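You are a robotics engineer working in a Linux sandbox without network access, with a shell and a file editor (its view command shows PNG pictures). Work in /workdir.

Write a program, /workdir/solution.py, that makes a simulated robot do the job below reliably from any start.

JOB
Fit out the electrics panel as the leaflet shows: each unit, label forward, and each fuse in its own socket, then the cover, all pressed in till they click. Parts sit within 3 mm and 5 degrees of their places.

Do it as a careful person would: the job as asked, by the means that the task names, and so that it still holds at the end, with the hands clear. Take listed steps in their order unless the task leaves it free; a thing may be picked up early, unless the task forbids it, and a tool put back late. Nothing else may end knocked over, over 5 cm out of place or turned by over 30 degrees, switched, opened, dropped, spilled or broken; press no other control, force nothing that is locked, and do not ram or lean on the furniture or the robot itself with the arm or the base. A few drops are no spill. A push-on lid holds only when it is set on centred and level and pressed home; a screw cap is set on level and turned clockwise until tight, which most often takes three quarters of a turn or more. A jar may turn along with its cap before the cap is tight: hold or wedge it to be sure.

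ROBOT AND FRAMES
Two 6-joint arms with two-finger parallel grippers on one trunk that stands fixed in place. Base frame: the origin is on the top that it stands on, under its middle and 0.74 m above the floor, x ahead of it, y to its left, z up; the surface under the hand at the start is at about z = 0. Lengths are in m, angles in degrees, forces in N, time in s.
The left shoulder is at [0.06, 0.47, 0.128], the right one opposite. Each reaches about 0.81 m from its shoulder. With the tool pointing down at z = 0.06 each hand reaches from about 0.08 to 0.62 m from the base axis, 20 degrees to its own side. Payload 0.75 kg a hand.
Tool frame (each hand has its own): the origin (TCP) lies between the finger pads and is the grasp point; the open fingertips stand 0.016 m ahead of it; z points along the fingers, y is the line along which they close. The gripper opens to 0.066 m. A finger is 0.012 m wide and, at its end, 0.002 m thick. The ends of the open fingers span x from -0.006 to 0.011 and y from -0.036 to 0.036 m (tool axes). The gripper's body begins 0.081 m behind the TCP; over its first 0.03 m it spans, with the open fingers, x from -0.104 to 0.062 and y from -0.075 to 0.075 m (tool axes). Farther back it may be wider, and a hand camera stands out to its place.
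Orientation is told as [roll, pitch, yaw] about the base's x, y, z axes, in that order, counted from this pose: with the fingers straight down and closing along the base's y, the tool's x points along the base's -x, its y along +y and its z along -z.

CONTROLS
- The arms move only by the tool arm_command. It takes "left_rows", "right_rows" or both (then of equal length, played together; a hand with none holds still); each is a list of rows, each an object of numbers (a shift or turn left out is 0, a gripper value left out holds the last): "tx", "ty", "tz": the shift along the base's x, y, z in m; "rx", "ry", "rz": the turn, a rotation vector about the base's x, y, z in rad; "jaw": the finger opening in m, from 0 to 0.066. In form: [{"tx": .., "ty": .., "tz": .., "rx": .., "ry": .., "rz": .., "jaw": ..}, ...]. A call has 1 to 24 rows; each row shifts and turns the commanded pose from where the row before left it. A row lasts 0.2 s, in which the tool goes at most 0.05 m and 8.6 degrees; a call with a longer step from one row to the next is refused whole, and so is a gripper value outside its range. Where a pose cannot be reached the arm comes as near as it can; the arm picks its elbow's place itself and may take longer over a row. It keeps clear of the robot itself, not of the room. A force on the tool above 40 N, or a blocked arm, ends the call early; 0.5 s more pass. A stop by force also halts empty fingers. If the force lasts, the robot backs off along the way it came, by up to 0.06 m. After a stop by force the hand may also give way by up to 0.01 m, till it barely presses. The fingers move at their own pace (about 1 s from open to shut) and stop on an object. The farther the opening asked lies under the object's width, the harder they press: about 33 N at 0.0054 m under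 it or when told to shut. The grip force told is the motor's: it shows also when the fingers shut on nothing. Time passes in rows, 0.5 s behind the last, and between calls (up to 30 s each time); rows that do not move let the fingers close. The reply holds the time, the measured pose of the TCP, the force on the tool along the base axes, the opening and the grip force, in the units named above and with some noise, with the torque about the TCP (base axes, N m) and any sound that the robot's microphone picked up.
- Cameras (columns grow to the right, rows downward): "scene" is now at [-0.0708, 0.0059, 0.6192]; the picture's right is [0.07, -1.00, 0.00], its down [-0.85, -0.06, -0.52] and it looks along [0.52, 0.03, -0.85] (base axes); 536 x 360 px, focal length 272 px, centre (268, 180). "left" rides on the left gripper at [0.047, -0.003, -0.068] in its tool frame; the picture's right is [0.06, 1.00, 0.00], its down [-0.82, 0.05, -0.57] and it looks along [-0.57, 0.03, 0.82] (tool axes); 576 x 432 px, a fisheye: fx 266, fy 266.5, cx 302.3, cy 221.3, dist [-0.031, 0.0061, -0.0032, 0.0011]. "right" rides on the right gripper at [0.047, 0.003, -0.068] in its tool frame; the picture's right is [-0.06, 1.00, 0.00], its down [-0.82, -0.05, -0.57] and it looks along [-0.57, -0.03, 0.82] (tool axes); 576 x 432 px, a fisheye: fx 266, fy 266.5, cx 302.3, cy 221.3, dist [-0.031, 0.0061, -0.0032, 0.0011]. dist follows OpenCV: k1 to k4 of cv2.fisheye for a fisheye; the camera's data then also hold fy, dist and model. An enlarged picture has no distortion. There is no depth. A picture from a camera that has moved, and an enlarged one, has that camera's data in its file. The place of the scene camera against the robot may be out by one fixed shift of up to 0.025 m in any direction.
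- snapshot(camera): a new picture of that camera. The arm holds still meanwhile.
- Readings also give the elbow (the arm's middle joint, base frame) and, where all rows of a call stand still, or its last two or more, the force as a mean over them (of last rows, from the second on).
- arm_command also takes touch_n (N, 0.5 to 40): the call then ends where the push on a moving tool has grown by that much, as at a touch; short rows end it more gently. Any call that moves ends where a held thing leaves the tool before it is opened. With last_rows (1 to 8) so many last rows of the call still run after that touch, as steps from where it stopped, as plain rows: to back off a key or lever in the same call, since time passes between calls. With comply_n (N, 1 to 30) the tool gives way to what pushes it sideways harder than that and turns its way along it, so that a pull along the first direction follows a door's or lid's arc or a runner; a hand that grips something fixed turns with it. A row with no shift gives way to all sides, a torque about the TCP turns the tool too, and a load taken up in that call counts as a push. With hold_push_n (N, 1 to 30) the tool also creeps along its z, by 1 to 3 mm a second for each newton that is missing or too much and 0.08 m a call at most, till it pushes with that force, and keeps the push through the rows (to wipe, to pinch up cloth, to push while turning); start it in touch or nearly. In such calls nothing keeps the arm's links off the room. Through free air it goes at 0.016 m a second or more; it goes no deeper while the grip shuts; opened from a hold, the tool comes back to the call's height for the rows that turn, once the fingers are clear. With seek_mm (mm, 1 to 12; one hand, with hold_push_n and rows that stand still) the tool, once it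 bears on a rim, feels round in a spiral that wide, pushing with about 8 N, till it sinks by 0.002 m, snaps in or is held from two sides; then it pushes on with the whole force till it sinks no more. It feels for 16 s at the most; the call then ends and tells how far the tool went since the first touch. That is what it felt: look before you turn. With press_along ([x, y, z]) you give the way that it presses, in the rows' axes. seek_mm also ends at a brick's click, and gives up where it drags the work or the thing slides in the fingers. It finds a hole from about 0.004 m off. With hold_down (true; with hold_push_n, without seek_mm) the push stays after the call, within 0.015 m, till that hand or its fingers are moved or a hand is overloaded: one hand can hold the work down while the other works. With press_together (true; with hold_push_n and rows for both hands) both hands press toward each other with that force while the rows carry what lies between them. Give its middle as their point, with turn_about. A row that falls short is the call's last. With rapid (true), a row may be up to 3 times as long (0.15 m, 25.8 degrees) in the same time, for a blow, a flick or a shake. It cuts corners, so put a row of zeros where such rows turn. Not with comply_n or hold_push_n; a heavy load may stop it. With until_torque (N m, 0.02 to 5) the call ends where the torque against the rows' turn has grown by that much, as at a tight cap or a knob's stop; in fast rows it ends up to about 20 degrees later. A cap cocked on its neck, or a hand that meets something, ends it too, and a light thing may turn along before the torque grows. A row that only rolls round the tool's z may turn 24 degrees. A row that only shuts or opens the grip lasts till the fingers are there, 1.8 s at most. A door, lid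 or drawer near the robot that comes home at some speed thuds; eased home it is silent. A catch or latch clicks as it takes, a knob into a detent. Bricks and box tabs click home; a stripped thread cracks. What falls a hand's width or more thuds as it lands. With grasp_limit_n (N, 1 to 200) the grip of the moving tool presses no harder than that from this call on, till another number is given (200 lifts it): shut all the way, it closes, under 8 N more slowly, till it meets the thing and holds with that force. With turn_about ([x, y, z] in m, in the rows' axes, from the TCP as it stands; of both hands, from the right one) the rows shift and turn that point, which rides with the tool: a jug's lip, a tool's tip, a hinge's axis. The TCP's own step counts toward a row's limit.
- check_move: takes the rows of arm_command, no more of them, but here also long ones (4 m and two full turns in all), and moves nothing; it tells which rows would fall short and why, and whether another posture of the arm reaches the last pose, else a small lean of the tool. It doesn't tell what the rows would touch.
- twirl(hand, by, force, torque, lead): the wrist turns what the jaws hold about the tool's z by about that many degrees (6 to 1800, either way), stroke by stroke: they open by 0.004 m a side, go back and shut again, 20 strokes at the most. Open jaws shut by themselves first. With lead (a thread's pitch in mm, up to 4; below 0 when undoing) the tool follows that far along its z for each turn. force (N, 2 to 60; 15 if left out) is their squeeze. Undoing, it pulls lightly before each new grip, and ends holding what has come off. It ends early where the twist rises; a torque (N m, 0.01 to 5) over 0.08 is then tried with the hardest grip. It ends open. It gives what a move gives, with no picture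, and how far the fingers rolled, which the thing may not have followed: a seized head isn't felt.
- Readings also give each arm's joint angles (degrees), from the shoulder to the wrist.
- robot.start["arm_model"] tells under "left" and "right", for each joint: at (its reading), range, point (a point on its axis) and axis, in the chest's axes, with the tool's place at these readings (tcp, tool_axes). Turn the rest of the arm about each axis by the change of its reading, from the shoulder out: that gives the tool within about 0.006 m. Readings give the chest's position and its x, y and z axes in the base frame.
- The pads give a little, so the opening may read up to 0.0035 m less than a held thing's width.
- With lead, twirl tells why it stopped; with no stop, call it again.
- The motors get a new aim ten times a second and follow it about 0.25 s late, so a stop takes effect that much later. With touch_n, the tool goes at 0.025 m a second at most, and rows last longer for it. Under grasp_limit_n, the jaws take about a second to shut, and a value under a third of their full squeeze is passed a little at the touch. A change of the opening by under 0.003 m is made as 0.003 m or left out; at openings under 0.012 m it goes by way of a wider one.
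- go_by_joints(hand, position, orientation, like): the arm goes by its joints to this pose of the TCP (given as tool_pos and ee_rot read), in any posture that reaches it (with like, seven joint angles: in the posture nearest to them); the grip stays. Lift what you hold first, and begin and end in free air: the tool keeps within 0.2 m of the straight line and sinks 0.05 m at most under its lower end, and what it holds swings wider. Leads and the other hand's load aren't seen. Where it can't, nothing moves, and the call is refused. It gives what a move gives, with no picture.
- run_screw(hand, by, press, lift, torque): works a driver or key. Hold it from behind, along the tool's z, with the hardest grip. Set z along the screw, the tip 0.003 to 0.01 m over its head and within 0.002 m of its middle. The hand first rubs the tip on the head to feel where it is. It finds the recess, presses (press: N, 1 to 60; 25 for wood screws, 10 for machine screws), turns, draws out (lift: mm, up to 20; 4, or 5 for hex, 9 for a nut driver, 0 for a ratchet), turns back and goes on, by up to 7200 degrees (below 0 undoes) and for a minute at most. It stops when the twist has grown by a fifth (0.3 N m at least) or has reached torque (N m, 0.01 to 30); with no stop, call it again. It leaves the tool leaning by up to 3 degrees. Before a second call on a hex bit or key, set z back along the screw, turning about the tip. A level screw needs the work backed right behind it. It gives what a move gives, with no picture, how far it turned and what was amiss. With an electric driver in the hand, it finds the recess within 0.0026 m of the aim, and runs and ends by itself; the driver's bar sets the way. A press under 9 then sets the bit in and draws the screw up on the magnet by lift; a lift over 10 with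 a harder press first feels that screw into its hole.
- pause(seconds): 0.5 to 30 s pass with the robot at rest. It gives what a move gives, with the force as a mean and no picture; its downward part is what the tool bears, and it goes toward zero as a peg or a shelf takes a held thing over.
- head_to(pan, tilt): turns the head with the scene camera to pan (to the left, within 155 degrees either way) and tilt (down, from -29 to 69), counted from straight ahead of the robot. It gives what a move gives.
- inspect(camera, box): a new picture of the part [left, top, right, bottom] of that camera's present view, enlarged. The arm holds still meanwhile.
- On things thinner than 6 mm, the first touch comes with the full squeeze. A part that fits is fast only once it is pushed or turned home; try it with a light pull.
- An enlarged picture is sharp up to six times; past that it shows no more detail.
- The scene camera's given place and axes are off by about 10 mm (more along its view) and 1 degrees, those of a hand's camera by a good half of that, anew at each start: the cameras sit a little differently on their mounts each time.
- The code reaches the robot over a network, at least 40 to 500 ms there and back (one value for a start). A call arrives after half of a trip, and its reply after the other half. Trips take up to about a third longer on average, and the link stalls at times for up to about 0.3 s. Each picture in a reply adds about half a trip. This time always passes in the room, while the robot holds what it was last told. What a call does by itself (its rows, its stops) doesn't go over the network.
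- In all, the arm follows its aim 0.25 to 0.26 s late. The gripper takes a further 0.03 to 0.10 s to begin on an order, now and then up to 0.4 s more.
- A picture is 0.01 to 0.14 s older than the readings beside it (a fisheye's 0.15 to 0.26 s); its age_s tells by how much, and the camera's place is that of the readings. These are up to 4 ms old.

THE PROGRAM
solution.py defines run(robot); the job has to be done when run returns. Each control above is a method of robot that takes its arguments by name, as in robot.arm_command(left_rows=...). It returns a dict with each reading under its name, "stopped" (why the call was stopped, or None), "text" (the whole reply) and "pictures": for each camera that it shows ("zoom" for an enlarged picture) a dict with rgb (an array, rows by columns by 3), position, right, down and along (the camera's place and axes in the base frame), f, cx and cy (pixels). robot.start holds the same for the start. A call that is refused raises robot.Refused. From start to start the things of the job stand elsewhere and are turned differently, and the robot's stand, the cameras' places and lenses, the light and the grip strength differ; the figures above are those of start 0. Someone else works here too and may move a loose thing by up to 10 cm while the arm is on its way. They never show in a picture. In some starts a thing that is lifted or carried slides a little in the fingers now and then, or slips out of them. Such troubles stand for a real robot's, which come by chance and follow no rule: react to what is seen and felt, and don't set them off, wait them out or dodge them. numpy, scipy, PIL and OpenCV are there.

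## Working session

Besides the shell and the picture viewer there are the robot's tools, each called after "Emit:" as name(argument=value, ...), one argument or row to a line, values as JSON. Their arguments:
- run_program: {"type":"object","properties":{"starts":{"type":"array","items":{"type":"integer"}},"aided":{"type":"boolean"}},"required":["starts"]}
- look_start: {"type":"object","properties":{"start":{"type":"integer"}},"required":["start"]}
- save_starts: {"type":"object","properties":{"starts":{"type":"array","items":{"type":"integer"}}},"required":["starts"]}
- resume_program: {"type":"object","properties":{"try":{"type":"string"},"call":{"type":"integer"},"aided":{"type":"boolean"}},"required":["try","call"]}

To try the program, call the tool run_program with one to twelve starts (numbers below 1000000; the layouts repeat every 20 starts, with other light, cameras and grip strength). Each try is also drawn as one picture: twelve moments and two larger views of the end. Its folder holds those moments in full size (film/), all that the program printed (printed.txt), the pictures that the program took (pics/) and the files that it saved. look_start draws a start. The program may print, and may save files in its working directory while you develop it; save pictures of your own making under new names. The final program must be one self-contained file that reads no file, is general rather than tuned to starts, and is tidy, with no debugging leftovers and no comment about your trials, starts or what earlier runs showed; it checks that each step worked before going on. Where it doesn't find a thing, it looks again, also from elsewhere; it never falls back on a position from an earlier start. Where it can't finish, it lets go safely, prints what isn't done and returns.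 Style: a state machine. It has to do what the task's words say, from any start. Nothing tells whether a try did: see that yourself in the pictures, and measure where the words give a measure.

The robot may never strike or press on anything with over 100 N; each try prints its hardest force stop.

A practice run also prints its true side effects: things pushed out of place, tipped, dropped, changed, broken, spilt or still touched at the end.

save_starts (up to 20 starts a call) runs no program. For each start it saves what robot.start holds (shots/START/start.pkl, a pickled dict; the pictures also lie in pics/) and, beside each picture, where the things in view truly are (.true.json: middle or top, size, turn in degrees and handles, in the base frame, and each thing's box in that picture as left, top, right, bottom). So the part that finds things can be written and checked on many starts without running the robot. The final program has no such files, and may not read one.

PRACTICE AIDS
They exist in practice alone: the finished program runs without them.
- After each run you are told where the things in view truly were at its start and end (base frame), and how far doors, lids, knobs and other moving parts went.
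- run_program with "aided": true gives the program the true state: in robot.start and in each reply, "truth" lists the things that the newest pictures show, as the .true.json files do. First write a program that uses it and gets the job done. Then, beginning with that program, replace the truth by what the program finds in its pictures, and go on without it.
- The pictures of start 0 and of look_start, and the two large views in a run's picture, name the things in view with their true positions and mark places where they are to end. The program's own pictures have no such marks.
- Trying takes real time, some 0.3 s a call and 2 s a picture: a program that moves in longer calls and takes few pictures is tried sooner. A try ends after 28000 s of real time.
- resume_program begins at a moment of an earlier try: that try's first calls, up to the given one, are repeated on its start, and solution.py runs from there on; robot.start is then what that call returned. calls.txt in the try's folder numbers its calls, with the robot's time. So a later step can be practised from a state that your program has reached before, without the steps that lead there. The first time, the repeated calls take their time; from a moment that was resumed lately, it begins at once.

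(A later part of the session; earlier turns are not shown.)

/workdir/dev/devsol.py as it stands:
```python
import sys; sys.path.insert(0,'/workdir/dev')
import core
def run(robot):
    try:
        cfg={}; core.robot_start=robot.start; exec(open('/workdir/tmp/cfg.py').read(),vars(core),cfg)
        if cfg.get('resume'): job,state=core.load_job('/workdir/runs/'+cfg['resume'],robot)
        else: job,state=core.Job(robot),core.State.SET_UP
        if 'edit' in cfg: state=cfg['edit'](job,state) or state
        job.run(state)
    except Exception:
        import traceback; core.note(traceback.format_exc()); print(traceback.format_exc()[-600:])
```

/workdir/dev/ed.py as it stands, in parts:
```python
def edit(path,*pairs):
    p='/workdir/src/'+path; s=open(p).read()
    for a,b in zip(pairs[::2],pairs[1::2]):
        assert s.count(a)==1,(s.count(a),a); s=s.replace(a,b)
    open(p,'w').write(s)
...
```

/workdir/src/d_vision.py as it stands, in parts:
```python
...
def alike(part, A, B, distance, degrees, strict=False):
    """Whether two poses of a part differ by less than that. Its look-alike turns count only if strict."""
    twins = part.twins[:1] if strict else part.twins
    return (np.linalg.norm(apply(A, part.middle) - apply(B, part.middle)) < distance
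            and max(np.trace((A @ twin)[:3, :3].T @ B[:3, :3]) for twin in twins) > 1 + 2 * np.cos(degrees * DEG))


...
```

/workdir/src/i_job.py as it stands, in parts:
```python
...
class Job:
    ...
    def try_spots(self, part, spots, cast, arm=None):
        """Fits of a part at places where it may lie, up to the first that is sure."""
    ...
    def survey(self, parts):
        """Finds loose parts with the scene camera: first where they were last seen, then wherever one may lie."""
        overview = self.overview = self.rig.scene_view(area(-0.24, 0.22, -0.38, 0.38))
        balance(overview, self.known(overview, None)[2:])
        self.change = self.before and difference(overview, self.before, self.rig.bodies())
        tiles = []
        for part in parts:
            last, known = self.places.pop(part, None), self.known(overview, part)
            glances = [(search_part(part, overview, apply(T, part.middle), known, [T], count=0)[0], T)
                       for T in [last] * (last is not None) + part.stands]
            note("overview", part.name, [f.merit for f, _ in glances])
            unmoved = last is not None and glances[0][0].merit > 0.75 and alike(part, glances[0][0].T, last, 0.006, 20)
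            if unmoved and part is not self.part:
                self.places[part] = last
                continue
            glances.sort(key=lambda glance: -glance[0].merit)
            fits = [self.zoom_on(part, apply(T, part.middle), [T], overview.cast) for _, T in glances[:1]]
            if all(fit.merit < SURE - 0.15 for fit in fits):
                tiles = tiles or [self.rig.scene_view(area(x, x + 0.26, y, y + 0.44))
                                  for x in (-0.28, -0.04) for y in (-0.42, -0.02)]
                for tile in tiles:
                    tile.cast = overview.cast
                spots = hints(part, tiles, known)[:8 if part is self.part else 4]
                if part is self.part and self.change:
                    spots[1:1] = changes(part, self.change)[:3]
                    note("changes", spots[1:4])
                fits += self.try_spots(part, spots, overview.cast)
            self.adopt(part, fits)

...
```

View /workdir/tmp/m.png

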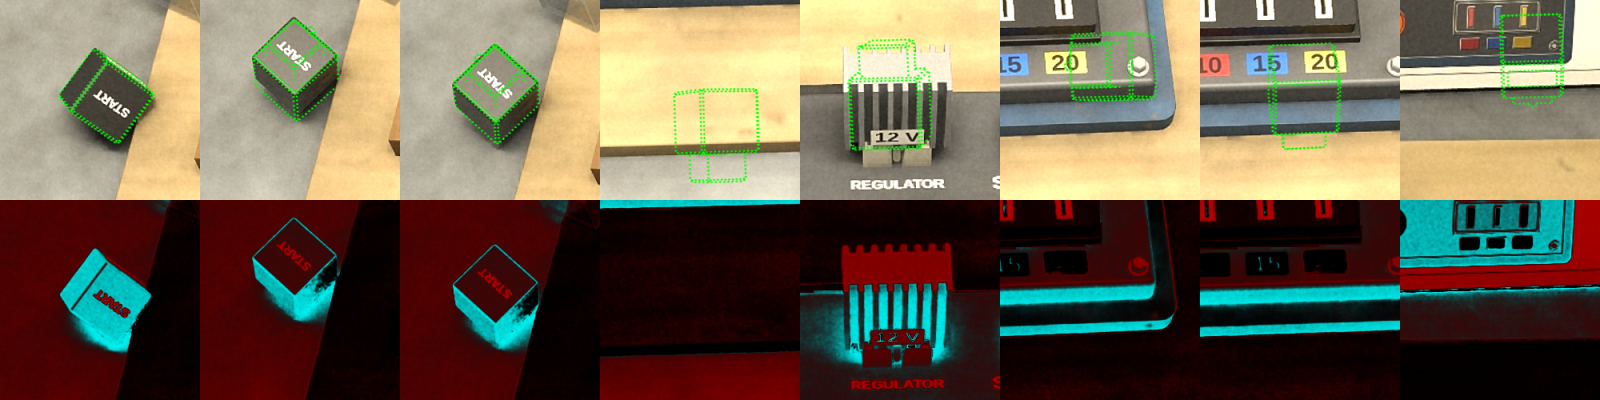

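```bash
cd /workdir; export OMP_NUM_THREADS=1 OPENBLAS_NUM_THREADS=1; cd dev; python - <<'E'
from ed import *
edit('i_job.py',
"""                fits += self.try_spots(part, spots, overview.cast)
""",
"""                for fit in fits:
                    fit.merit += 0.1 * (last is not None and alike(part, fit.T, last, 0.015, 180))
                fits += self.try_spots(part, spots, overview.cast)
""")
E
cd ..; grep -n "def survey" -A32 src/i_job.py; mkdir -p tmp/src_040; cp src/*.py tmp/src_040/; cp dev/devsol.py solution.py
```

```text
145:    def survey(self, parts):
146-        """Finds loose parts with the scene camera: first where they were last seen, then wherever one may lie."""
147-        overview = self.overview = self.rig.scene_view(area(-0.24, 0.22, -0.38, 0.38))
148-        balance(overview, self.known(overview, None)[2:])
149-        self.change = self.before and difference(overview, self.before, self.rig.bodies())
150-        tiles = []
151-        for part in parts:
152-            last, known = self.places.pop(part, None), self.known(overview, part)
153-            glances = [(search_part(part, overview, apply(T, part.middle), known, [T], count=0)[0], T)
154-                       for T in [last] * (last is not None) + part.stands]
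155-            note("overview", part.name, [f.merit for f, _ in glances])
156-            unmoved = last is not None and glances[0][0].merit > 0.75 and alike(part, glances[0][0].T, last, 0.006, 20)
157-            if unmoved and part is not self.part:
158-                self.places[part] = last
159-                continue
160-            glances.sort(key=lambda glance: -glance[0].merit)
161-            fits = [self.zoom_on(part, apply(T, part.middle), [T], overview.cast) for _, T in glances[:1]]
162-            if all(fit.merit < SURE - 0.15 for fit in fits):
163-                tiles = tiles or [self.rig.scene_view(area(x, x + 0.26, y, y + 0.44))
164-                                  for x in (-0.28, -0.04) for y in (-0.42, -0.02)]
165-                for tile in tiles:
166-                    tile.cast = overview.cast
167-                spots = hints(part, tiles, known)[:8 if part is self.part else 4]
168-                if part is self.part and self.change:
169-                    spots[1:1] = changes(part, self.change)[:3]
170-                    note("changes", spots[1:4])
171-                for fit in fits:
172-                    fit.merit += 0.1 * (last is not None and alike(part, fit.T, last, 0.015, 180))
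173-                fits += self.try_spots(part, spots, overview.cast)
174-            self.adopt(part, fits)
175-
176-    def look_for(self, arm, expected, resting, count=12):
177-        """The pose of the part near an expected one as an arm's camera sees it, or None."""
```

Emit:
run_program(
  starts=[323,324,325,326,327,328,329],
  aided=true,
)

```text
start 323: the program ran to its end; ended at 925 s after 479 calls; force stops 0; side effects: none; picture: runs/040_start323/film.png
truly, at the start (base frame, m): ignition unit middle [0.305, -0.298, 0.026], turned -119.0 degrees; voltage regulator middle [0.424, 0.124, 0.026], turned -180.0 degrees; starter relay middle [0.419, 0.045, 0.028], turned -125.0 degrees; flasher relay middle [0.451, -0.124, 0.015], turned 1.0 degrees; red fuse middle [0.214, -0.16, 0.029], turned -90.0 degrees; blue fuse middle [0.279, 0.165, 0.029], turned -90.0 degrees; yellow fuse middle [0.214, -0.205, 0.029], turned -90.0 degrees; fuse cover middle [0.376, 0.292, 0.026], turned -86.0 degrees; electrics panel middle [0.295, 0.0, 0.034], turned -90.0 degrees; electrics board middle [0.294, 0.0, 0.014], turned -90.0 degrees
truly, at the end (base frame, m): ignition unit middle [0.324, 0.062, 0.069], turned -90.0 degrees; voltage regulator middle [0.324, -0.014, 0.067], turned -90.0 degrees; starter relay middle [0.324, -0.074, 0.061], turned -90.0 degrees; flasher relay middle [0.268, 0.068, 0.063], turned -90.0 degrees; red fuse middle [0.273, -0.01, 0.055], turned -90.0 degrees; blue fuse middle [0.273, -0.036, 0.055], turned -90.0 degrees; yellow fuse middle [0.273, -0.062, 0.055], turned -90.0 degrees; fuse cover middle [0.272, -0.036, 0.057], turned -90.0 degrees
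pick: something is in the way of the left hand
All parts are in.

start 324: the program ran to its end; ended at 809 s after 454 calls; force stops 0; side effects: none; picture: runs/040_start324/film.png
truly, at the start (base frame, m): ignition unit middle [0.274, -0.224, 0.042], turned 123.0 degrees; voltage regulator middle [0.417, 0.062, 0.026], turned -163.0 degrees; starter relay middle [0.282, 0.329, 0.014], turned 145.0 degrees; flasher relay middle [0.186, -0.055, 0.029], turned 171.0 degrees; red fuse middle [0.214, -0.16, 0.029], turned -90.0 degrees; blue fuse middle [0.279, 0.165, 0.029], turned -90.0 degrees; yellow fuse middle [0.214, -0.205, 0.029], turned -90.0 degrees; fuse cover middle [0.156, 0.197, 0.026], turned -107.0 degrees; electrics panel middle [0.295, 0.0, 0.034], turned -90.0 degrees; electrics board middle [0.294, 0.0, 0.014], turned -90.0 degrees; electrics leaflet middle [0.577, 0.027, 0.133], turned -90.0 degrees
truly, at the end (base frame, m): ignition unit middle [0.324, 0.062, 0.069], turned -90.0 degrees; voltage regulator middle [0.324, -0.014, 0.067], turned -90.0 degrees; starter relay middle [0.324, -0.074, 0.061], turned -90.0 degrees; flasher relay middle [0.268, 0.068, 0.063], turned -90.0 degrees; red fuse middle [0.273, -0.01, 0.055], turned -90.0 degrees; blue fuse middle [0.273, -0.036, 0.055], turned -90.0 degrees; yellow fuse middle [0.273, -0.062, 0.055], turned -90.0 degrees; fuse cover middle [0.272, -0.036, 0.057], turned -90.0 degrees
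pick: the ignition unit isn't where it was
All parts are in.

start 325: the program ran to its end; ended at 2234 s after 1079 calls; force stops 0; side effects: none; picture: runs/040_start325/film.png
truly, at the start (base frame, m): ignition unit middle [0.153, -0.186, 0.026], turned 128.0 degrees; voltage regulator middle [0.257, 0.227, 0.04], turned -170.0 degrees; starter relay middle [0.342, 0.257, 0.028], turned 160.0 degrees; flasher relay middle [0.413, -0.209, 0.029], turned -38.0 degrees; red fuse middle [0.214, -0.16, 0.029], turned -90.0 degrees; blue fuse middle [0.279, 0.165, 0.029], turned -90.0 degrees; yellow fuse middle [0.214, -0.205, 0.029], turned -90.0 degrees; fuse cover middle [0.14, -0.049, 0.022], turned -106.0 degrees; electrics panel middle [0.295, 0.0, 0.034], turned -90.0 degrees; electrics board middle [0.294, 0.0, 0.014], turned -90.0 degrees; electrics leaflet middle [0.574, -0.051, 0.133], turned -91.0 degrees
truly, at the end (base frame, m): ignition unit middle [0.324, 0.063, 0.069], turned -90.0 degrees; voltage regulator middle [0.324, -0.013, 0.067], turned -89.0 degrees; starter relay middle [0.324, -0.073, 0.061], turned -90.0 degrees; flasher relay middle [0.268, 0.068, 0.063], turned -90.0 degrees; red fuse middle [0.273, -0.01, 0.055], turned -90.0 degrees; blue fuse middle [0.271, -0.035, 0.056], turned -90.0 degrees; yellow fuse middle [0.273, -0.062, 0.055], turned -90.0 degrees; fuse cover middle [0.139, -0.049, 0.021], turned -105.0 degrees
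insert: the voltage regulator missed its socket
insert: the voltage regulator missed its socket
insert: the voltage regulator missed its socket
inspect: the key of the voltage regulator doesn't show
pick: the fuse cover isn't where it seemed to be
pick: the fuse cover isn't where it seemed to be
pick: the fingers missed the fuse cover
pick: the fuse cover isn't where it was
pick: the fingers missed the fuse cover
pick: the fingers missed the fuse cover
pick: the fuse cover isn't where it was
pick: the fingers missed the fuse cover
pick: the fuse cover isn't where it was
pick: something is in the way of the left hand
pick: the fingers missed the fuse cover
pick: the fingers missed the fuse cover
pick: the fingers missed the fuse cover
pick: the fuse cover isn't where it was
pick: the fuse cover isn't where it seemed to be
pick: something is in the way of the right hand
Not done: fuse cover

start 326: the program ran to its end; ended at 918 s after 469 calls; force stops 0; side effects: none; picture: runs/040_start326/film.png
truly, at the start (base frame, m): ignition unit middle [0.454, -0.201, 0.026], turned 178.0 degrees; voltage regulator middle [0.418, 0.313, 0.021], turned -73.0 degrees; starter relay middle [0.456, 0.238, 0.028], turned 54.0 degrees; flasher relay middle [0.447, -0.279, 0.029], turned 78.0 degrees; red fuse middle [0.264, -0.16, 0.029], turned -90.0 degrees; blue fuse middle [0.329, 0.165, 0.029], turned -90.0 degrees; yellow fuse middle [0.264, -0.205, 0.029], turned -90.0 degrees; fuse cover middle [0.249, 0.278, 0.026], turned 135.0 degrees; electrics panel middle [0.345, 0.0, 0.034], turned -90.0 degrees; electrics board middle [0.344, 0.0, 0.014], turned -90.0 degrees; electrics leaflet middle [0.621, 0.064, 0.133], turned -92.0 degrees
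truly, at the end (base frame, m): ignition unit middle [0.374, 0.062, 0.069], turned -90.0 degrees; voltage regulator middle [0.374, -0.014, 0.067], turned -90.0 degrees; starter relay middle [0.374, -0.074, 0.061], turned -90.0 degrees; flasher relay middle [0.318, 0.068, 0.063], turned -89.0 degrees; red fuse middle [0.323, -0.01, 0.055], turned -90.0 degrees; blue fuse middle [0.322, -0.036, 0.055], turned -89.0 degrees; yellow fuse middle [0.323, -0.062, 0.055], turned -89.0 degrees; fuse cover middle [0.322, -0.036, 0.057], turned 90.0 degrees
All parts are in.

start 327: the program ran to its end; ended at 805 s after 458 calls; force stops 0; side effects: none; picture: runs/040_start327/film.png
truly, at the start (base frame, m): ignition unit middle [0.436, -0.005, 0.026], turned -88.0 degrees; voltage regulator middle [0.144, -0.013, 0.022], turned 156.0 degrees; starter relay middle [0.377, 0.224, 0.028], turned 64.0 degrees; flasher relay middle [0.416, -0.135, 0.029], turned -171.0 degrees; red fuse middle [0.214, -0.16, 0.029], turned -90.0 degrees; blue fuse middle [0.279, 0.165, 0.029], turned -90.0 degrees; yellow fuse middle [0.214, -0.205, 0.029], turned -90.0 degrees; fuse cover middle [0.396, 0.275, 0.026], turned -180.0 degrees; electrics panel middle [0.295, 0.0, 0.034], turned -90.0 degrees; electrics board middle [0.294, 0.0, 0.014], turned -90.0 degrees; electrics leaflet middle [0.564, 0.0, 0.133], turned -90.0 degrees
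truly, at the end (base frame, m): ignition unit middle [0.324, 0.062, 0.069], turned -90.0 degrees; voltage regulator middle [0.324, -0.014, 0.067], turned -90.0 degrees; starter relay middle [0.324, -0.074, 0.061], turned -90.0 degrees; flasher relay middle [0.268, 0.068, 0.063], turned -90.0 degrees; red fuse middle [0.273, -0.01, 0.055], turned -90.0 degrees; blue fuse middle [0.273, -0.036, 0.055], turned -90.0 degrees; yellow fuse middle [0.273, -0.062, 0.055], turned -90.0 degrees; fuse cover middle [0.272, -0.036, 0.057], turned 90.0 degrees
All parts are in.

start 328: the program ran to its end; ended at 842 s after 477 calls; force stops 0; side effects: none; picture: runs/040_start328/film.png
truly, at the start (base frame, m): ignition unit middle [0.212, -0.278, 0.026], turned 102.0 degrees; voltage regulator middle [0.402, 0.138, 0.026], turned 158.0 degrees; starter relay middle [0.168, 0.005, 0.028], turned 42.0 degrees; flasher relay middle [0.445, -0.056, 0.024], turned 25.0 degrees; red fuse middle [0.214, -0.16, 0.029], turned -90.0 degrees; blue fuse middle [0.279, 0.165, 0.029], turned -90.0 degrees; yellow fuse middle [0.214, -0.205, 0.029], turned -90.0 degrees; fuse cover middle [0.215, 0.176, 0.026], turned -46.0 degrees
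truly, at the end (base frame, m): ignition unit middle [0.324, 0.062, 0.069], turned -90.0 degrees; voltage regulator middle [0.324, -0.014, 0.067], turned -90.0 degrees; starter relay middle [0.324, -0.074, 0.061], turned -90.0 degrees; flasher relay middle [0.268, 0.068, 0.063], turned -90.0 degrees; red fuse middle [0.273, -0.01, 0.055], turned -90.0 degrees; blue fuse middle [0.273, -0.036, 0.055], turned -90.0 degrees; yellow fuse middle [0.273, -0.062, 0.055], turned -90.0 degrees; fuse cover middle [0.272, -0.036, 0.057], turned -90.0 degrees
All parts are in.

start 329: the program ran to its end; ended at 902 s after 500 calls; force stops 0; side effects: none; picture: runs/040_start329/film.png
truly, at the start (base frame, m): ignition unit middle [0.317, -0.274, 0.026], turned 54.0 degrees; voltage regulator middle [0.265, 0.318, 0.02], turned -83.0 degrees; starter relay middle [0.46, 0.026, 0.014], turned -22.0 degrees; flasher relay middle [0.276, -0.198, 0.029], turned 163.0 degrees; red fuse middle [0.214, -0.16, 0.029], turned -90.0 degrees; blue fuse middle [0.279, 0.165, 0.029], turned -90.0 degrees; yellow fuse middle [0.214, -0.205, 0.029], turned -90.0 degrees; fuse cover middle [0.412, 0.214, 0.026], turned -67.0 degrees; electrics panel middle [0.295, 0.0, 0.034], turned -90.0 degrees; electrics board middle [0.294, 0.0, 0.014], turned -90.0 degrees; electrics leaflet middle [0.579, -0.006, 0.133], turned -89.0 degrees
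truly, at the end (base frame, m): ignition unit middle [0.324, 0.062, 0.069], turned -90.0 degrees; voltage regulator middle [0.324, -0.014, 0.067], turned -90.0 degrees; starter relay middle [0.324, -0.074, 0.061], turned -90.0 degrees; flasher relay middle [0.268, 0.068, 0.063], turned -90.0 degrees; red fuse middle [0.273, -0.01, 0.055], turned -90.0 degrees; blue fuse middle [0.272, -0.036, 0.055], turned -90.0 degrees; yellow fuse middle [0.272, -0.062, 0.055], turned -90.0 degrees; fuse cover middle [0.272, -0.036, 0.057], turned -90.0 degrees
pick: the ignition unit isn't where it was
pick: the left arm was stopped: stopped in row 8 (left hand): the held thing left the tool; the commanded pose is now the measured one
All parts are in.
```

```bash
cd /workdir; ls; ls runs | tail -12; wc -l src/*.py; ls runs/040_start325; wc -l runs/040_start325/log.txt
```

```text
__pycache__
dev
mont.py
pics
runs
shots
solution.py
src
start0
tmp
039_start315
039_start316
039_start318
039_start321
039_start322
040_start323
040_start324
040_start325
040_start326
040_start327
040_start328
040_start329
   105 src/a_head.py
   117 src/b_shape.py
    81 src/c_models.py
    71 src/c_parts.py
   705 src/d_vision.py
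    75 src/e_kinematics.py
   304 src/f_robot.py
    52 src/g_paths.py
   221 src/h_holds.py
   590 src/i_job.py
  2321 total
calls.txt
ckpt
dbg
film
film.png
log.txt
pics
printed.txt
solution.py
1404 runs/040_start325/log.txt
```

```bash
cd /workdir; cut -c1-220 runs/040_start325/log.txt | head -150
```

```text
  0 ===== SET_UP None 0 real 0
  5 station 0.82 [296 15 0.00 0.00 0.00 -0.09]
  5 leaflet [188 -51 -0.04 -0.03 0.50 -0.25]
 10 fingers left 1.66 [-3.12 7.83 3.46 0.28 -0.88 -0.19]
 11 sight left 0.69 1030.50 [13 2.90 -3.28 0.94 -1.66 -1.64]
 13 sight left 0.72 969.00 [0.56 -1.18 -0.32 -0.29 -0.17 -0.05]
 15 sight left 0.73 1137.30 [-0.49 -0.36 -0.39 -0.05 0.20 0.15]
 17 sight left 0.70 997.60 [0.82 -0.23 0.35 -0.06 -0.03 -0.10]
 19 sight left 0.71 798.30 [-0.05 -0.72 -0.18 -0.19 -0.07 0.04]
 25 fingers right 1.61 [-2.73 3.57 5.48 0.19 0.09 -0.07]
 26 sight right 0.66 1094.10 [-2.79 -1.57 2.86 -2.46 -0.27 -2.85]
 28 sight right 0.75 1041.35 [-0.55 -0.52 -0.29 -0.38 0.04 0.20]
 30 sight right 0.79 1036.55 [0.38 -0.89 0.12 -0.24 -0.01 0.01]
 32 sight right 0.74 1001.00 [-0.14 -0.43 0.02 -0.12 0.03 -0.03]
 34 sight right 0.72 793.90 [-0.26 -0.22 -0.32 -0.02 -0.02 -0.04]
 35 ===== CHOOSE None 90.70 real 94
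 35 ===== FIND ignition unit 90.70 real 94
 36 overview ignition unit ()
 41 zoom ignition unit 1.39 [-141 -186 25]
 41    truth  ignition unit est-true [0.41 -0.19 -0.68] tilt 89.1/90 yaw -80.8/128 true-seat [-171 -248 -43]
 41 overview voltage regulator ()
 42 zoom voltage regulator 0.86 [-38 226 52]
 42    truth  voltage regulator est-true [-0.12 -0.59 12] tilt 179.3/3 yaw -79.1/-170 true-seat [-67 241 -27]
 43 zoom voltage regulator 0.51 [55 256 42]
 43    truth  voltage regulator est-true [92 29 2.37] tilt 63.7/3 yaw 83.6/-170 true-seat [-67 241 -27]
 44 zoom voltage regulator 0.45 [-156 -42 45]
 44    truth  voltage regulator est-true [-118 -269 5.11] tilt 119.3/3 yaw -16.9/-170 true-seat [-67 241 -27]
 45 zoom voltage regulator 0.50 [-38 -19 68]
 45    truth  voltage regulator est-true [-0.27 -246 28] tilt 54.3/3 yaw -90.4/-170 true-seat [-67 241 -27]
 45 overview starter relay ()
 46 zoom starter relay 1.24 [49 257 26]
 46    truth  starter relay est-true [1.66 0.36 -1.56] tilt 90.3/90 yaw 48.6/160 true-seat [18 331 -33]
 46 overview flasher relay ()
 47 zoom flasher relay 1.08 [122 -210 26]
 47    truth  flasher relay est-true [3.26 -1.13 -3.48] tilt 89.6/90 yaw -37.6/-38 true-seat [144 -277 -34]
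 47 overview red fuse (1.08 0.19 0.21)
 48 zoom red fuse 1.73 [-80 -160 29]
 48    truth  red fuse est-true [0.61 -0.26 0.26] tilt 0.2/0 yaw -1.1/-90 true-seat [-58 -150 -26]
 48 overview blue fuse (0.13 0.99 0.07)
 49 zoom blue fuse 1.45 [-13 166 27]
 49    truth  blue fuse est-true [2.13 0.86 -1.90] tilt 0.5/0 yaw 0.4/-90 true-seat [6.50 201 -26]
 49 overview yellow fuse (0.21 0.16 0.87)
 50 zoom yellow fuse 1.56 [-80 -205 29]
 50    truth  yellow fuse est-true [0.57 -0.19 0.26] tilt 0.4/0 yaw -0.8/-90 true-seat [-58 -143 -26]
 50 overview fuse cover ()
 51 zoom fuse cover 0.67 [-121 108 58]
 51    truth  fuse cover est-true [33 157 36] tilt 69.6/21 yaw -89.1/-106 true-seat [-132 -13 -35]
 52 zoom fuse cover 0.67 [-122 102 58]
 52    truth  fuse cover est-true [33 151 36] tilt 69.8/21 yaw -89.2/-106 true-seat [-132 -13 -35]
 53 zoom fuse cover 0.80 [-97 -239 59]
 53    truth  fuse cover est-true [58 -190 37] tilt 93.8/21 yaw 178.7/-106 true-seat [-132 -13 -35]
 54 zoom fuse cover 0.75 [-124 34 57]
 54    truth  fuse cover est-true [30 83 35] tilt 112.8/21 yaw 93.0/-106 true-seat [-132 -13 -35]
 54 ===== PICK ignition unit 90.70 real 308
 54 plan ignition unit 4.15 147 1.56 -0.30 [0.60 0.00] ((right [-0.71 0.00 0.71] [0.00 1.00 0.00] [0.00 0.00 19]) (left [0.00 -0.00 -1.00] [-1.00 0.00 0.00] [0.00 0.00 34]))
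 57 look right 1.57 0.77 [1.16 -2.40 -0.38 -0.21 -2.11 -1.56]
 57    truth  ignition unit est-true [-1.31 1.35 0.74] tilt 91.2/90 yaw 32.3/128 true-seat [-171 -248 -43]
 59 look right 1.56 0.77 [-0.20 0.25 0.27 0.03 -0.34 -0.02]
 59    truth  ignition unit est-true [-0.96 1.33 0.37] tilt 91.5/90 yaw 34.2/128 true-seat [-171 -248 -43]
 61    creep -4 [0.65 -0.77 -1.89] [0.55 -0.34 -0.80]
 62    creep -3 [0.72 -1.52 -1.33] [0.86 -1.52 -1.79]
 63    creep -2 [-0.07 -1.15 -0.98] [0.42 -2.16 -2.57]
 64    creep -1 [-0.11 -0.60 0.00] [0.10 -2.31 -2.48]
 65    creep 0 [-0.41 0.48 1.21] [-0.46 -1.56 -1.46]
 68 grasp right 55.00 56.00 [-0.34 0.10 0.90 0.59 0.69 0.28]
 69 ===== INSPECT ignition unit 196.40 real 343
 70    slid? (1.48 1.48 1.48 1.48 1.48 1.48 0.66 1.48 1.48 1.48)
 70 label [0.00 -1.00]
 70 hold right 0.76 1.48 377.60 55.00 [-1.02 -0.04 0.47 -0.06 1.47 0.03]
 70    truth  ignition unit est-true [-1.15 0.58 0.15] tilt 89.9/90 yaw -70.5/128 true-seat [-171 -248 3.10]
 70 plan ignition unit 1.97 3 0.00 -0.30 [0.00 0.00] ((right [-0.72 -0.01 0.70] [-0.01 1.00 0.00] [0.02 0.02 19]) (left [0.00 -0.00 -1.00] [-1.00 0.00 0.00] [0.00 0.00 34]))
 70 ===== HAND_OVER ignition unit 196.40 real 346
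 72    slid? (1.44 1.44 1.44 1.44 1.44 1.44 0.66 1.44 1.44 1.44)
 72 label [0.00 -1.00]
 72 hold right 0.75 1.44 380.10 55.00 [-0.07 -0.03 0.02 -0.08 0.18 -0.05]
 72    truth  ignition unit est-true [-0.41 0.95 -0.34] tilt 90.7/91 yaw -34.8/136 true-seat [-178 -132 111]
 74 look left 1.04 0.77 [0.01 2.08 -0.32 0.71 -0.03 -0.00]
 74    truth  ignition unit est-true [0.61 -0.49 0.53] tilt 90.7/91 yaw -34.4/136 true-seat [-178 -132 110]
 76 look left 0.91 0.65 [-0.66 0.40 -0.79 0.19 0.44 0.82]
 76    truth  ignition unit est-true [0.26 -1.26 0.07] tilt 90.2/91 yaw -40.7/136 true-seat [-178 -132 110]
 79    creep -4 [-1.04 0.20 -1.28] [-0.28 0.02 -1.25]
 80    creep -3 [-0.41 -0.10 -0.32] [-0.39 -0.14 -1.33]
 81    creep -2 [0.11 -0.30 -0.54] [-0.12 -0.44 -1.91]
 82    creep -1 [0.25 0.38 -0.30] [0.14 0.01 -2.20]
 83    creep 0 [-0.32 -0.13 -0.24] [-0.21 -0.23 -2.47]
 86 grasp left 23.10 24.00 [-0.21 -0.85 -0.01 0.42 0.21 0.92]
 90 ===== INSPECT ignition unit 233.80 real 391
 91    slid? (0.79 0.77 0.58 0.58 0.77 0.78 0.60 0.59 0.60 0.42)
 91 label [0.00 0.00]
 91 hold left 0.57 0.79 305.90 23.10 [0.32 0.05 0.03 0.72 1.76 0.87]
 91    truth  ignition unit est-true [0.52 -1.02 -0.34] tilt 91.1/91 yaw -29.5/136 true-seat [-179 -131 112]
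 91 plan ignition unit -0.30 1 0.00 -0.30 [0.00] ((left [-0.01 0.03 -1.00] [-1.00 0.00 0.01] [-0.04 0.87 34]))
 91 ===== INSERT ignition unit 233.80 real 394
 94    slid? (0.88 0.92 0.93 0.75 0.92 0.93 0.61 0.61 0.66 0.51)
 94 label [0.00 0.00]
 94 hold left 0.53 0.93 304.30 23.10 [0.47 0.05 -0.24 -0.28 -1.00 -0.15]
 94    truth  ignition unit est-true [-0.13 0.84 -1.20] tilt 1.2/1 yaw 0.3/-90 true-seat [0.58 -1.00 43]
 95 seat 0.78 731.85 [-0.08 0.25 -0.43 -0.10 -0.04 -0.07]
 95 align [0.37 0.07 42 1.23 0.44 0.34]
 97    slid? (0.99 0.99 0.75 0.93 0.99 0.99 0.65 0.65 0.72 0.50)
 97 label [0.00 0.00]
 97 hold left 0.57 0.99 300.70 23.10 [-0.02 0.03 0.06 -0.00 0.03 -0.03]
 97    truth  ignition unit est-true [0.52 -0.44 -0.61] tilt 0.2/0 yaw 0.1/-90 true-seat [-0.42 0.00 20]
 98 seat 0.77 751.70 [0.57 -0.56 -0.48 -0.23 -0.22 0.01]
 98 align [-0.38 -0.05 20 0.04 0.17 0.06]
 99    creep 0 [0.48 -0.96 -3.27] [0.35 -0.52 -2.04]
100    creep 1 [-0.22 -0.06 0.03] [0.09 -0.32 -1.23]
101    creep 0 [-0.33 -0.27 -1.86] [-0.24 -0.59 -3.10]
102    creep 1 [-0.33 -0.27 -1.86] [-0.48 -0.79 -4.50]
103    creep 2 [-0.33 -0.27 -1.76] [-0.73 -1.00 -5.79]
104    creep 3 [-0.34 -0.29 -1.79] [-0.98 -1.30 -7.11]
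105    creep 4 [-0.40 -0.32 -1.70] [-1.14 -1.62 -8.33]
106    creep 5 [-0.31 -0.24 -1.72] [-1.34 -1.86 -9.60]
107    creep 6 [-0.31 -0.24 -1.72] [-1.57 -2.03 -11]
108    push [0.00 0.00 0.00] [-0.90 0.10 -0.70] 0.00
109    push [-0.21 0.50 0.39] [-2.80 4.40 -2.60] 0.14
110    push [0.00 0.20 0.40] [1.20 -2.20 0.80] 0.10
111    push [-0.10 0.49 -0.41] [0.50 0.50 0.50] 0.14
112    push [-0.58 1.18 -2.61] [1.10 -1.10 2.00] 0.34
113    push [-0.57 0.76 -7.14] [0.70 -1.50 1.70] 0.64
114    push [-0.65 0.96 -8.73] [1.30 -2.70 16] 0.50
115    push [-0.44 0.86 -8.81] [2.00 -3.00 19] 0.31
116    TEXT heard: snap
116    push [-0.33 0.86 -10.00] [2.50 -5.10 20] 0.20
117    in? True [-0.33 0.75 -0.28 -0.25 -0.05 0.18]
118    truth  ignition unit est-true [0.53 0.42 -0.87] tilt 0.5/0 yaw 0.2/-90 true-seat [-0.42 0.00 0.10]
120 ===== CHECK ignition unit 275.60 real 446
122 check ignition unit 0.75 267.30 [0.21 0.07 0.18 0.03 0.08 0.05]
122    truth  ignition unit est-true [0.67 0.06 0.08] tilt 0.1/0 yaw 0.1/-90 true-seat [-0.42 0.00 0.10]
122 ===== CHOOSE ignition unit 280.20 real 451
122 ===== FIND voltage regulator 280.20 real 451
123 overview voltage regulator (0.73)
124 zoom voltage regulator 0.85 [-38 226 53]
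124    truth  voltage regulator est-true [-0.57 0.02 13] tilt 179.5/3 yaw -78.9/-170 true-seat [-67 240 -27]
128 changes ([-0.14 -0.18 0.02] [0.07 0.07 0.02] [-0.02 -0.05 0.02])
129 zoom voltage regulator 0.86 [-38 226 53]
129    truth  voltage regulator est-true [-0.34 0.18 13] tilt 179.3/3 yaw -79.1/-170 true-seat [-67 240 -27]
130 zoom voltage regulator 0.42 [-165 -189 40]
130    truth  voltage regulator est-true [-128 -415 0.01] tilt 142.9/3 yaw 179.9/-170 true-seat [-67 240 -27]
131 zoom voltage regulator 0.48 [0.92 46 121]
131    truth  voltage regulator est-true [38 -180 81] tilt 111.9/3 yaw 178.9/-170 true-seat [-67 240 -27]
132 zoom voltage regulator 0.48 [-26 -62 77]
132    truth  voltage regulator est-true [11 -288 37] tilt 61.5/3 yaw -177.0/-170 true-seat [-67 240 -27]
133 zoom voltage regulator 0.41 [-153 -42 38]
133    truth  voltage regulator est-true [-116 -268 -1.91] tilt 46.4/3 yaw 162.1/-170 true-seat [-67 240 -27]
134 zoom voltage regulator 0.36 [-56 88 75]
134    truth  voltage regulator est-true [-18 -138 35] tilt 146.0/3 yaw 90.0/-170 true-seat [-67 240 -27]
135 zoom voltage regulator 0.45 [-9.72 69 101]
135    truth  voltage regulator est-true [28 -157 61] tilt 107.1/3 yaw -2.5/-170 true-seat [-67 240 -27]
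136 zoom voltage regulator 0.44 [25 3.57 72]
```

```bash
cd /workdir; grep -n "=====\|TROUBLE\|trouble" runs/040_start325/log.txt | cut -c1-160 | sed -n 1,200p; cat runs/040_start325/printed.txt | tail -30
```

```text
1:  0 ===== SET_UP None 0 real 0
16: 35 ===== CHOOSE None 90.70 real 94
17: 35 ===== FIND ignition unit 90.70 real 94
54: 54 ===== PICK ignition unit 90.70 real 308
66: 69 ===== INSPECT ignition unit 196.40 real 343
72: 70 ===== HAND_OVER ignition unit 196.40 real 346
87: 90 ===== INSPECT ignition unit 233.80 real 391
93: 91 ===== INSERT ignition unit 233.80 real 394
127:120 ===== CHECK ignition unit 275.60 real 446
130:122 ===== CHOOSE ignition unit 280.20 real 451
131:122 ===== FIND voltage regulator 280.20 real 451
174:144 ===== PICK voltage regulator 280.20 real 645
185:160 ===== INSPECT voltage regulator 403.60 real 676
205:167 ===== HAND_OVER voltage regulator 415.30 real 711
220:187 ===== INSPECT voltage regulator 463.90 real 758
226:188 ===== INSERT voltage regulator 463.90 real 762
261:217 TROUBLE the voltage regulator missed its socket
262:217 ===== RECOVER voltage regulator 517.20 real 823
263:219 ===== INSPECT voltage regulator 521.30 real 825
283:228 ===== INSERT voltage regulator 542.60 real 862
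322:261 TROUBLE the voltage regulator missed its socket
323:261 ===== RECOVER voltage regulator 600.60 real 925
324:263 ===== INSPECT voltage regulator 604.80 real 928
351:276 ===== INSERT voltage regulator 638.00 real 975
387:306 TROUBLE the voltage regulator missed its socket
388:306 ===== RECOVER voltage regulator 694.00 real 1035
389:308 ===== INSPECT voltage regulator 698.20 real 1039
422:323 TROUBLE the key of the voltage regulator doesn't show
423:323 ===== RECOVER voltage regulator 733.00 real 1088
424:323 ===== PUT_DOWN voltage regulator 733.00 real 1088
431:334 ===== RECOVER voltage regulator 756.60 real 1102
432:334 ===== FIND voltage regulator 756.60 real 1102
452:346 ===== PICK voltage regulator 760.60 real 1140
464:361 ===== INSPECT voltage regulator 812.90 real 1163
470:362 ===== HAND_OVER voltage regulator 812.90 real 1167
485:383 ===== INSPECT voltage regulator 858.90 real 1200
491:384 ===== INSERT voltage regulator 858.90 real 1203
520:408 ===== CHECK voltage regulator 895.60 real 1234
523:410 ===== CHOOSE voltage regulator 900.50 real 1237
524:410 ===== FIND starter relay 900.50 real 1237
543:421 ===== PICK starter relay 900.50 real 1267
555:435 ===== INSPECT starter relay 946.00 real 1282
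568:439 ===== HAND_OVER starter relay 952.20 real 1290
583:457 ===== INSPECT starter relay 988.00 real 1314
589:458 ===== INSERT starter relay 988.00 real 1316
619:483 ===== CHECK starter relay 1024.40 real 1348
622:486 ===== CHOOSE starter relay 1031.20 real 1351
623:486 ===== FIND flasher relay 1031.20 real 1351
631:488 ===== PICK flasher relay 1031.20 real 1359
643:502 ===== INSPECT flasher relay 1062.10 real 1374
654:507 ===== HAND_OVER flasher relay 1072.00 real 1387
668:527 ===== INSPECT flasher relay 1113.90 real 1413
674:528 ===== INSERT flasher relay 1113.90 real 1415
704:553 ===== CHECK flasher relay 1149.90 real 1449
707:555 ===== CHOOSE flasher relay 1154.40 real 1452
708:555 ===== FIND red fuse 1154.40 real 1452
715:557 ===== PICK red fuse 1154.40 real 1461
728:571 ===== INSPECT red fuse 1184.70 real 1477
734:572 ===== INSERT red fuse 1184.70 real 1479
752:585 ===== CHECK red fuse 1204.80 real 1501
755:587 ===== CHOOSE red fuse 1209.70 real 1504
756:587 ===== FIND blue fuse 1209.70 real 1504
772:598 ===== PICK blue fuse 1209.70 real 1534
784:612 ===== INSPECT blue fuse 1256.40 real 1553
790:613 ===== INSERT blue fuse 1256.40 real 1555
807:625 ===== CHECK blue fuse 1277.10 real 1578
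810:628 ===== CHOOSE blue fuse 1283.90 real 1582
811:628 ===== FIND yellow fuse 1283.90 real 1582
826:639 ===== PICK yellow fuse 1283.90 real 1608
839:653 ===== INSPECT yellow fuse 1326.60 real 1624
845:654 ===== INSERT yellow fuse 1326.60 real 1625
863:667 ===== CHECK yellow fuse 1348.00 real 1648
866:669 ===== CHOOSE yellow fuse 1352.40 real 1651
867:669 ===== FIND fuse cover 1352.40 real 1651
892:685 ===== PICK fuse cover 1352.40 real 1688
897:687 TROUBLE the fuse cover isn't where it seemed to be
898:687 ===== RECOVER fuse cover 1387.80 real 1695
899:687 ===== FIND fuse cover 1387.80 real 1695
922:703 ===== PICK fuse cover 1394.90 real 1731
927:705 TROUBLE the fuse cover isn't where it seemed to be
928:705 ===== RECOVER fuse cover 1429.00 real 1740
929:705 ===== FIND fuse cover 1429.00 real 1740
952:721 ===== PICK fuse cover 1436.40 real 1777
965:734 TROUBLE the fingers missed the fuse cover
966:734 ===== RECOVER fuse cover 1486.70 real 1796
967:737 ===== FIND fuse cover 1492.20 real 1799
992:754 ===== PICK fuse cover 1496.90 real 1838
999:758 TROUBLE the fuse cover isn't where it was
1000:758 ===== RECOVER fuse cover 1535.90 real 1848
1001:761 ===== FIND fuse cover 1542.30 real 1850
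1026:778 ===== PICK fuse cover 1547.20 real 1890
1044:794 TROUBLE the fingers missed the fuse cover
1045:794 ===== RECOVER fuse cover 1608.60 real 1913
1046:797 ===== FIND fuse cover 1615.00 real 1915
1071:814 ===== PICK fuse cover 1620.30 real 1957
1083:827 TROUBLE the fingers missed the fuse cover
1084:827 ===== RECOVER fuse cover 1674.50 real 1973
1085:830 ===== FIND fuse cover 1680.10 real 1976
1110:847 ===== PICK fuse cover 1685.40 real 2020
1117:851 TROUBLE the fuse cover isn't where it was
1118:851 ===== RECOVER fuse cover 1730.70 real 2033
1119:854 ===== FIND fuse cover 1737.20 real 2036
1144:871 ===== PICK fuse cover 1742.10 real 2079
1157:885 TROUBLE the fingers missed the fuse cover
1158:885 ===== RECOVER fuse cover 1797.80 real 2095
1159:888 ===== CHOOSE fuse cover 1803.50 real 2098
1160:888 ===== FIND fuse cover 1803.50 real 2098
1164:891 ===== PICK fuse cover 1808.10 real 2103
1175:898 TROUBLE the fuse cover isn't where it was
1176:898 ===== RECOVER fuse cover 1835.40 real 2123
1177:901 ===== FIND fuse cover 1841.90 real 2126
1202:918 ===== PICK fuse cover 1846.70 real 2170
1211:926 TROUBLE something is in the way of the left hand
1212:926 ===== RECOVER fuse cover 1898.60 real 2183
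1213:929 ===== FIND fuse cover 1905.00 real 2186
1238:946 ===== PICK fuse cover 1910.30 real 2230
1250:959 TROUBLE the fingers missed the fuse cover
1251:959 ===== RECOVER fuse cover 1966.80 real 2246
1252:962 ===== FIND fuse cover 1972.40 real 2249
1277:979 ===== PICK fuse cover 1977.20 real 2289
1290:993 TROUBLE the fingers missed the fuse cover
1291:993 ===== RECOVER fuse cover 2032.70 real 2305
1292:996 ===== FIND fuse cover 2038.70 real 2308
1296:999 ===== PICK fuse cover 2044.00 real 2314
1309:1012 TROUBLE the fingers missed the fuse cover
1310:1012 ===== RECOVER fuse cover 2071.50 real 2331
1311:1015 ===== FIND fuse cover 2077.10 real 2334
1315:1018 ===== PICK fuse cover 2081.70 real 2339
1322:1022 TROUBLE the fuse cover isn't where it was
1323:1022 ===== RECOVER fuse cover 2097.50 real 2352
1324:1025 ===== FIND fuse cover 2104.10 real 2354
1349:1042 ===== PICK fuse cover 2109.40 real 2394
1358:1046 TROUBLE the fuse cover isn't where it seemed to be
1359:1046 ===== RECOVER fuse cover 2154.20 real 2409
1360:1046 ===== FIND fuse cover 2154.20 real 2409
1383:1062 ===== PICK fuse cover 2162.00 real 2449
1401:1074 TROUBLE something is in the way of the right hand
1402:1074 ===== RECOVER fuse cover 2221.40 real 2475
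1403:1077 ===== CHOOSE fuse cover 2227.20 real 2477
1404:1077 ===== FINISH fuse cover 2227.20 real 2477
insert: the voltage regulator missed its socket
insert: the voltage regulator missed its socket
insert: the voltage regulator missed its socket
inspect: the key of the voltage regulator doesn't show
pick: the fuse cover isn't where it seemed to be
pick: the fuse cover isn't where it seemed to be
pick: the fingers missed the fuse cover
pick: the fuse cover isn't where it was
pick: the fingers missed the fuse cover
pick: the fingers missed the fuse cover
pick: the fuse cover isn't where it was
pick: the fingers missed the fuse cover
pick: the fuse cover isn't where it was
pick: something is in the way of the left hand
pick: the fingers missed the fuse cover
pick: the fingers missed the fuse cover
pick: the fingers missed the fuse cover
pick: the fuse cover isn't where it was
pick: the fuse cover isn't where it seemed to be
pick: something is in the way of the right hand
Not done: fuse cover
```

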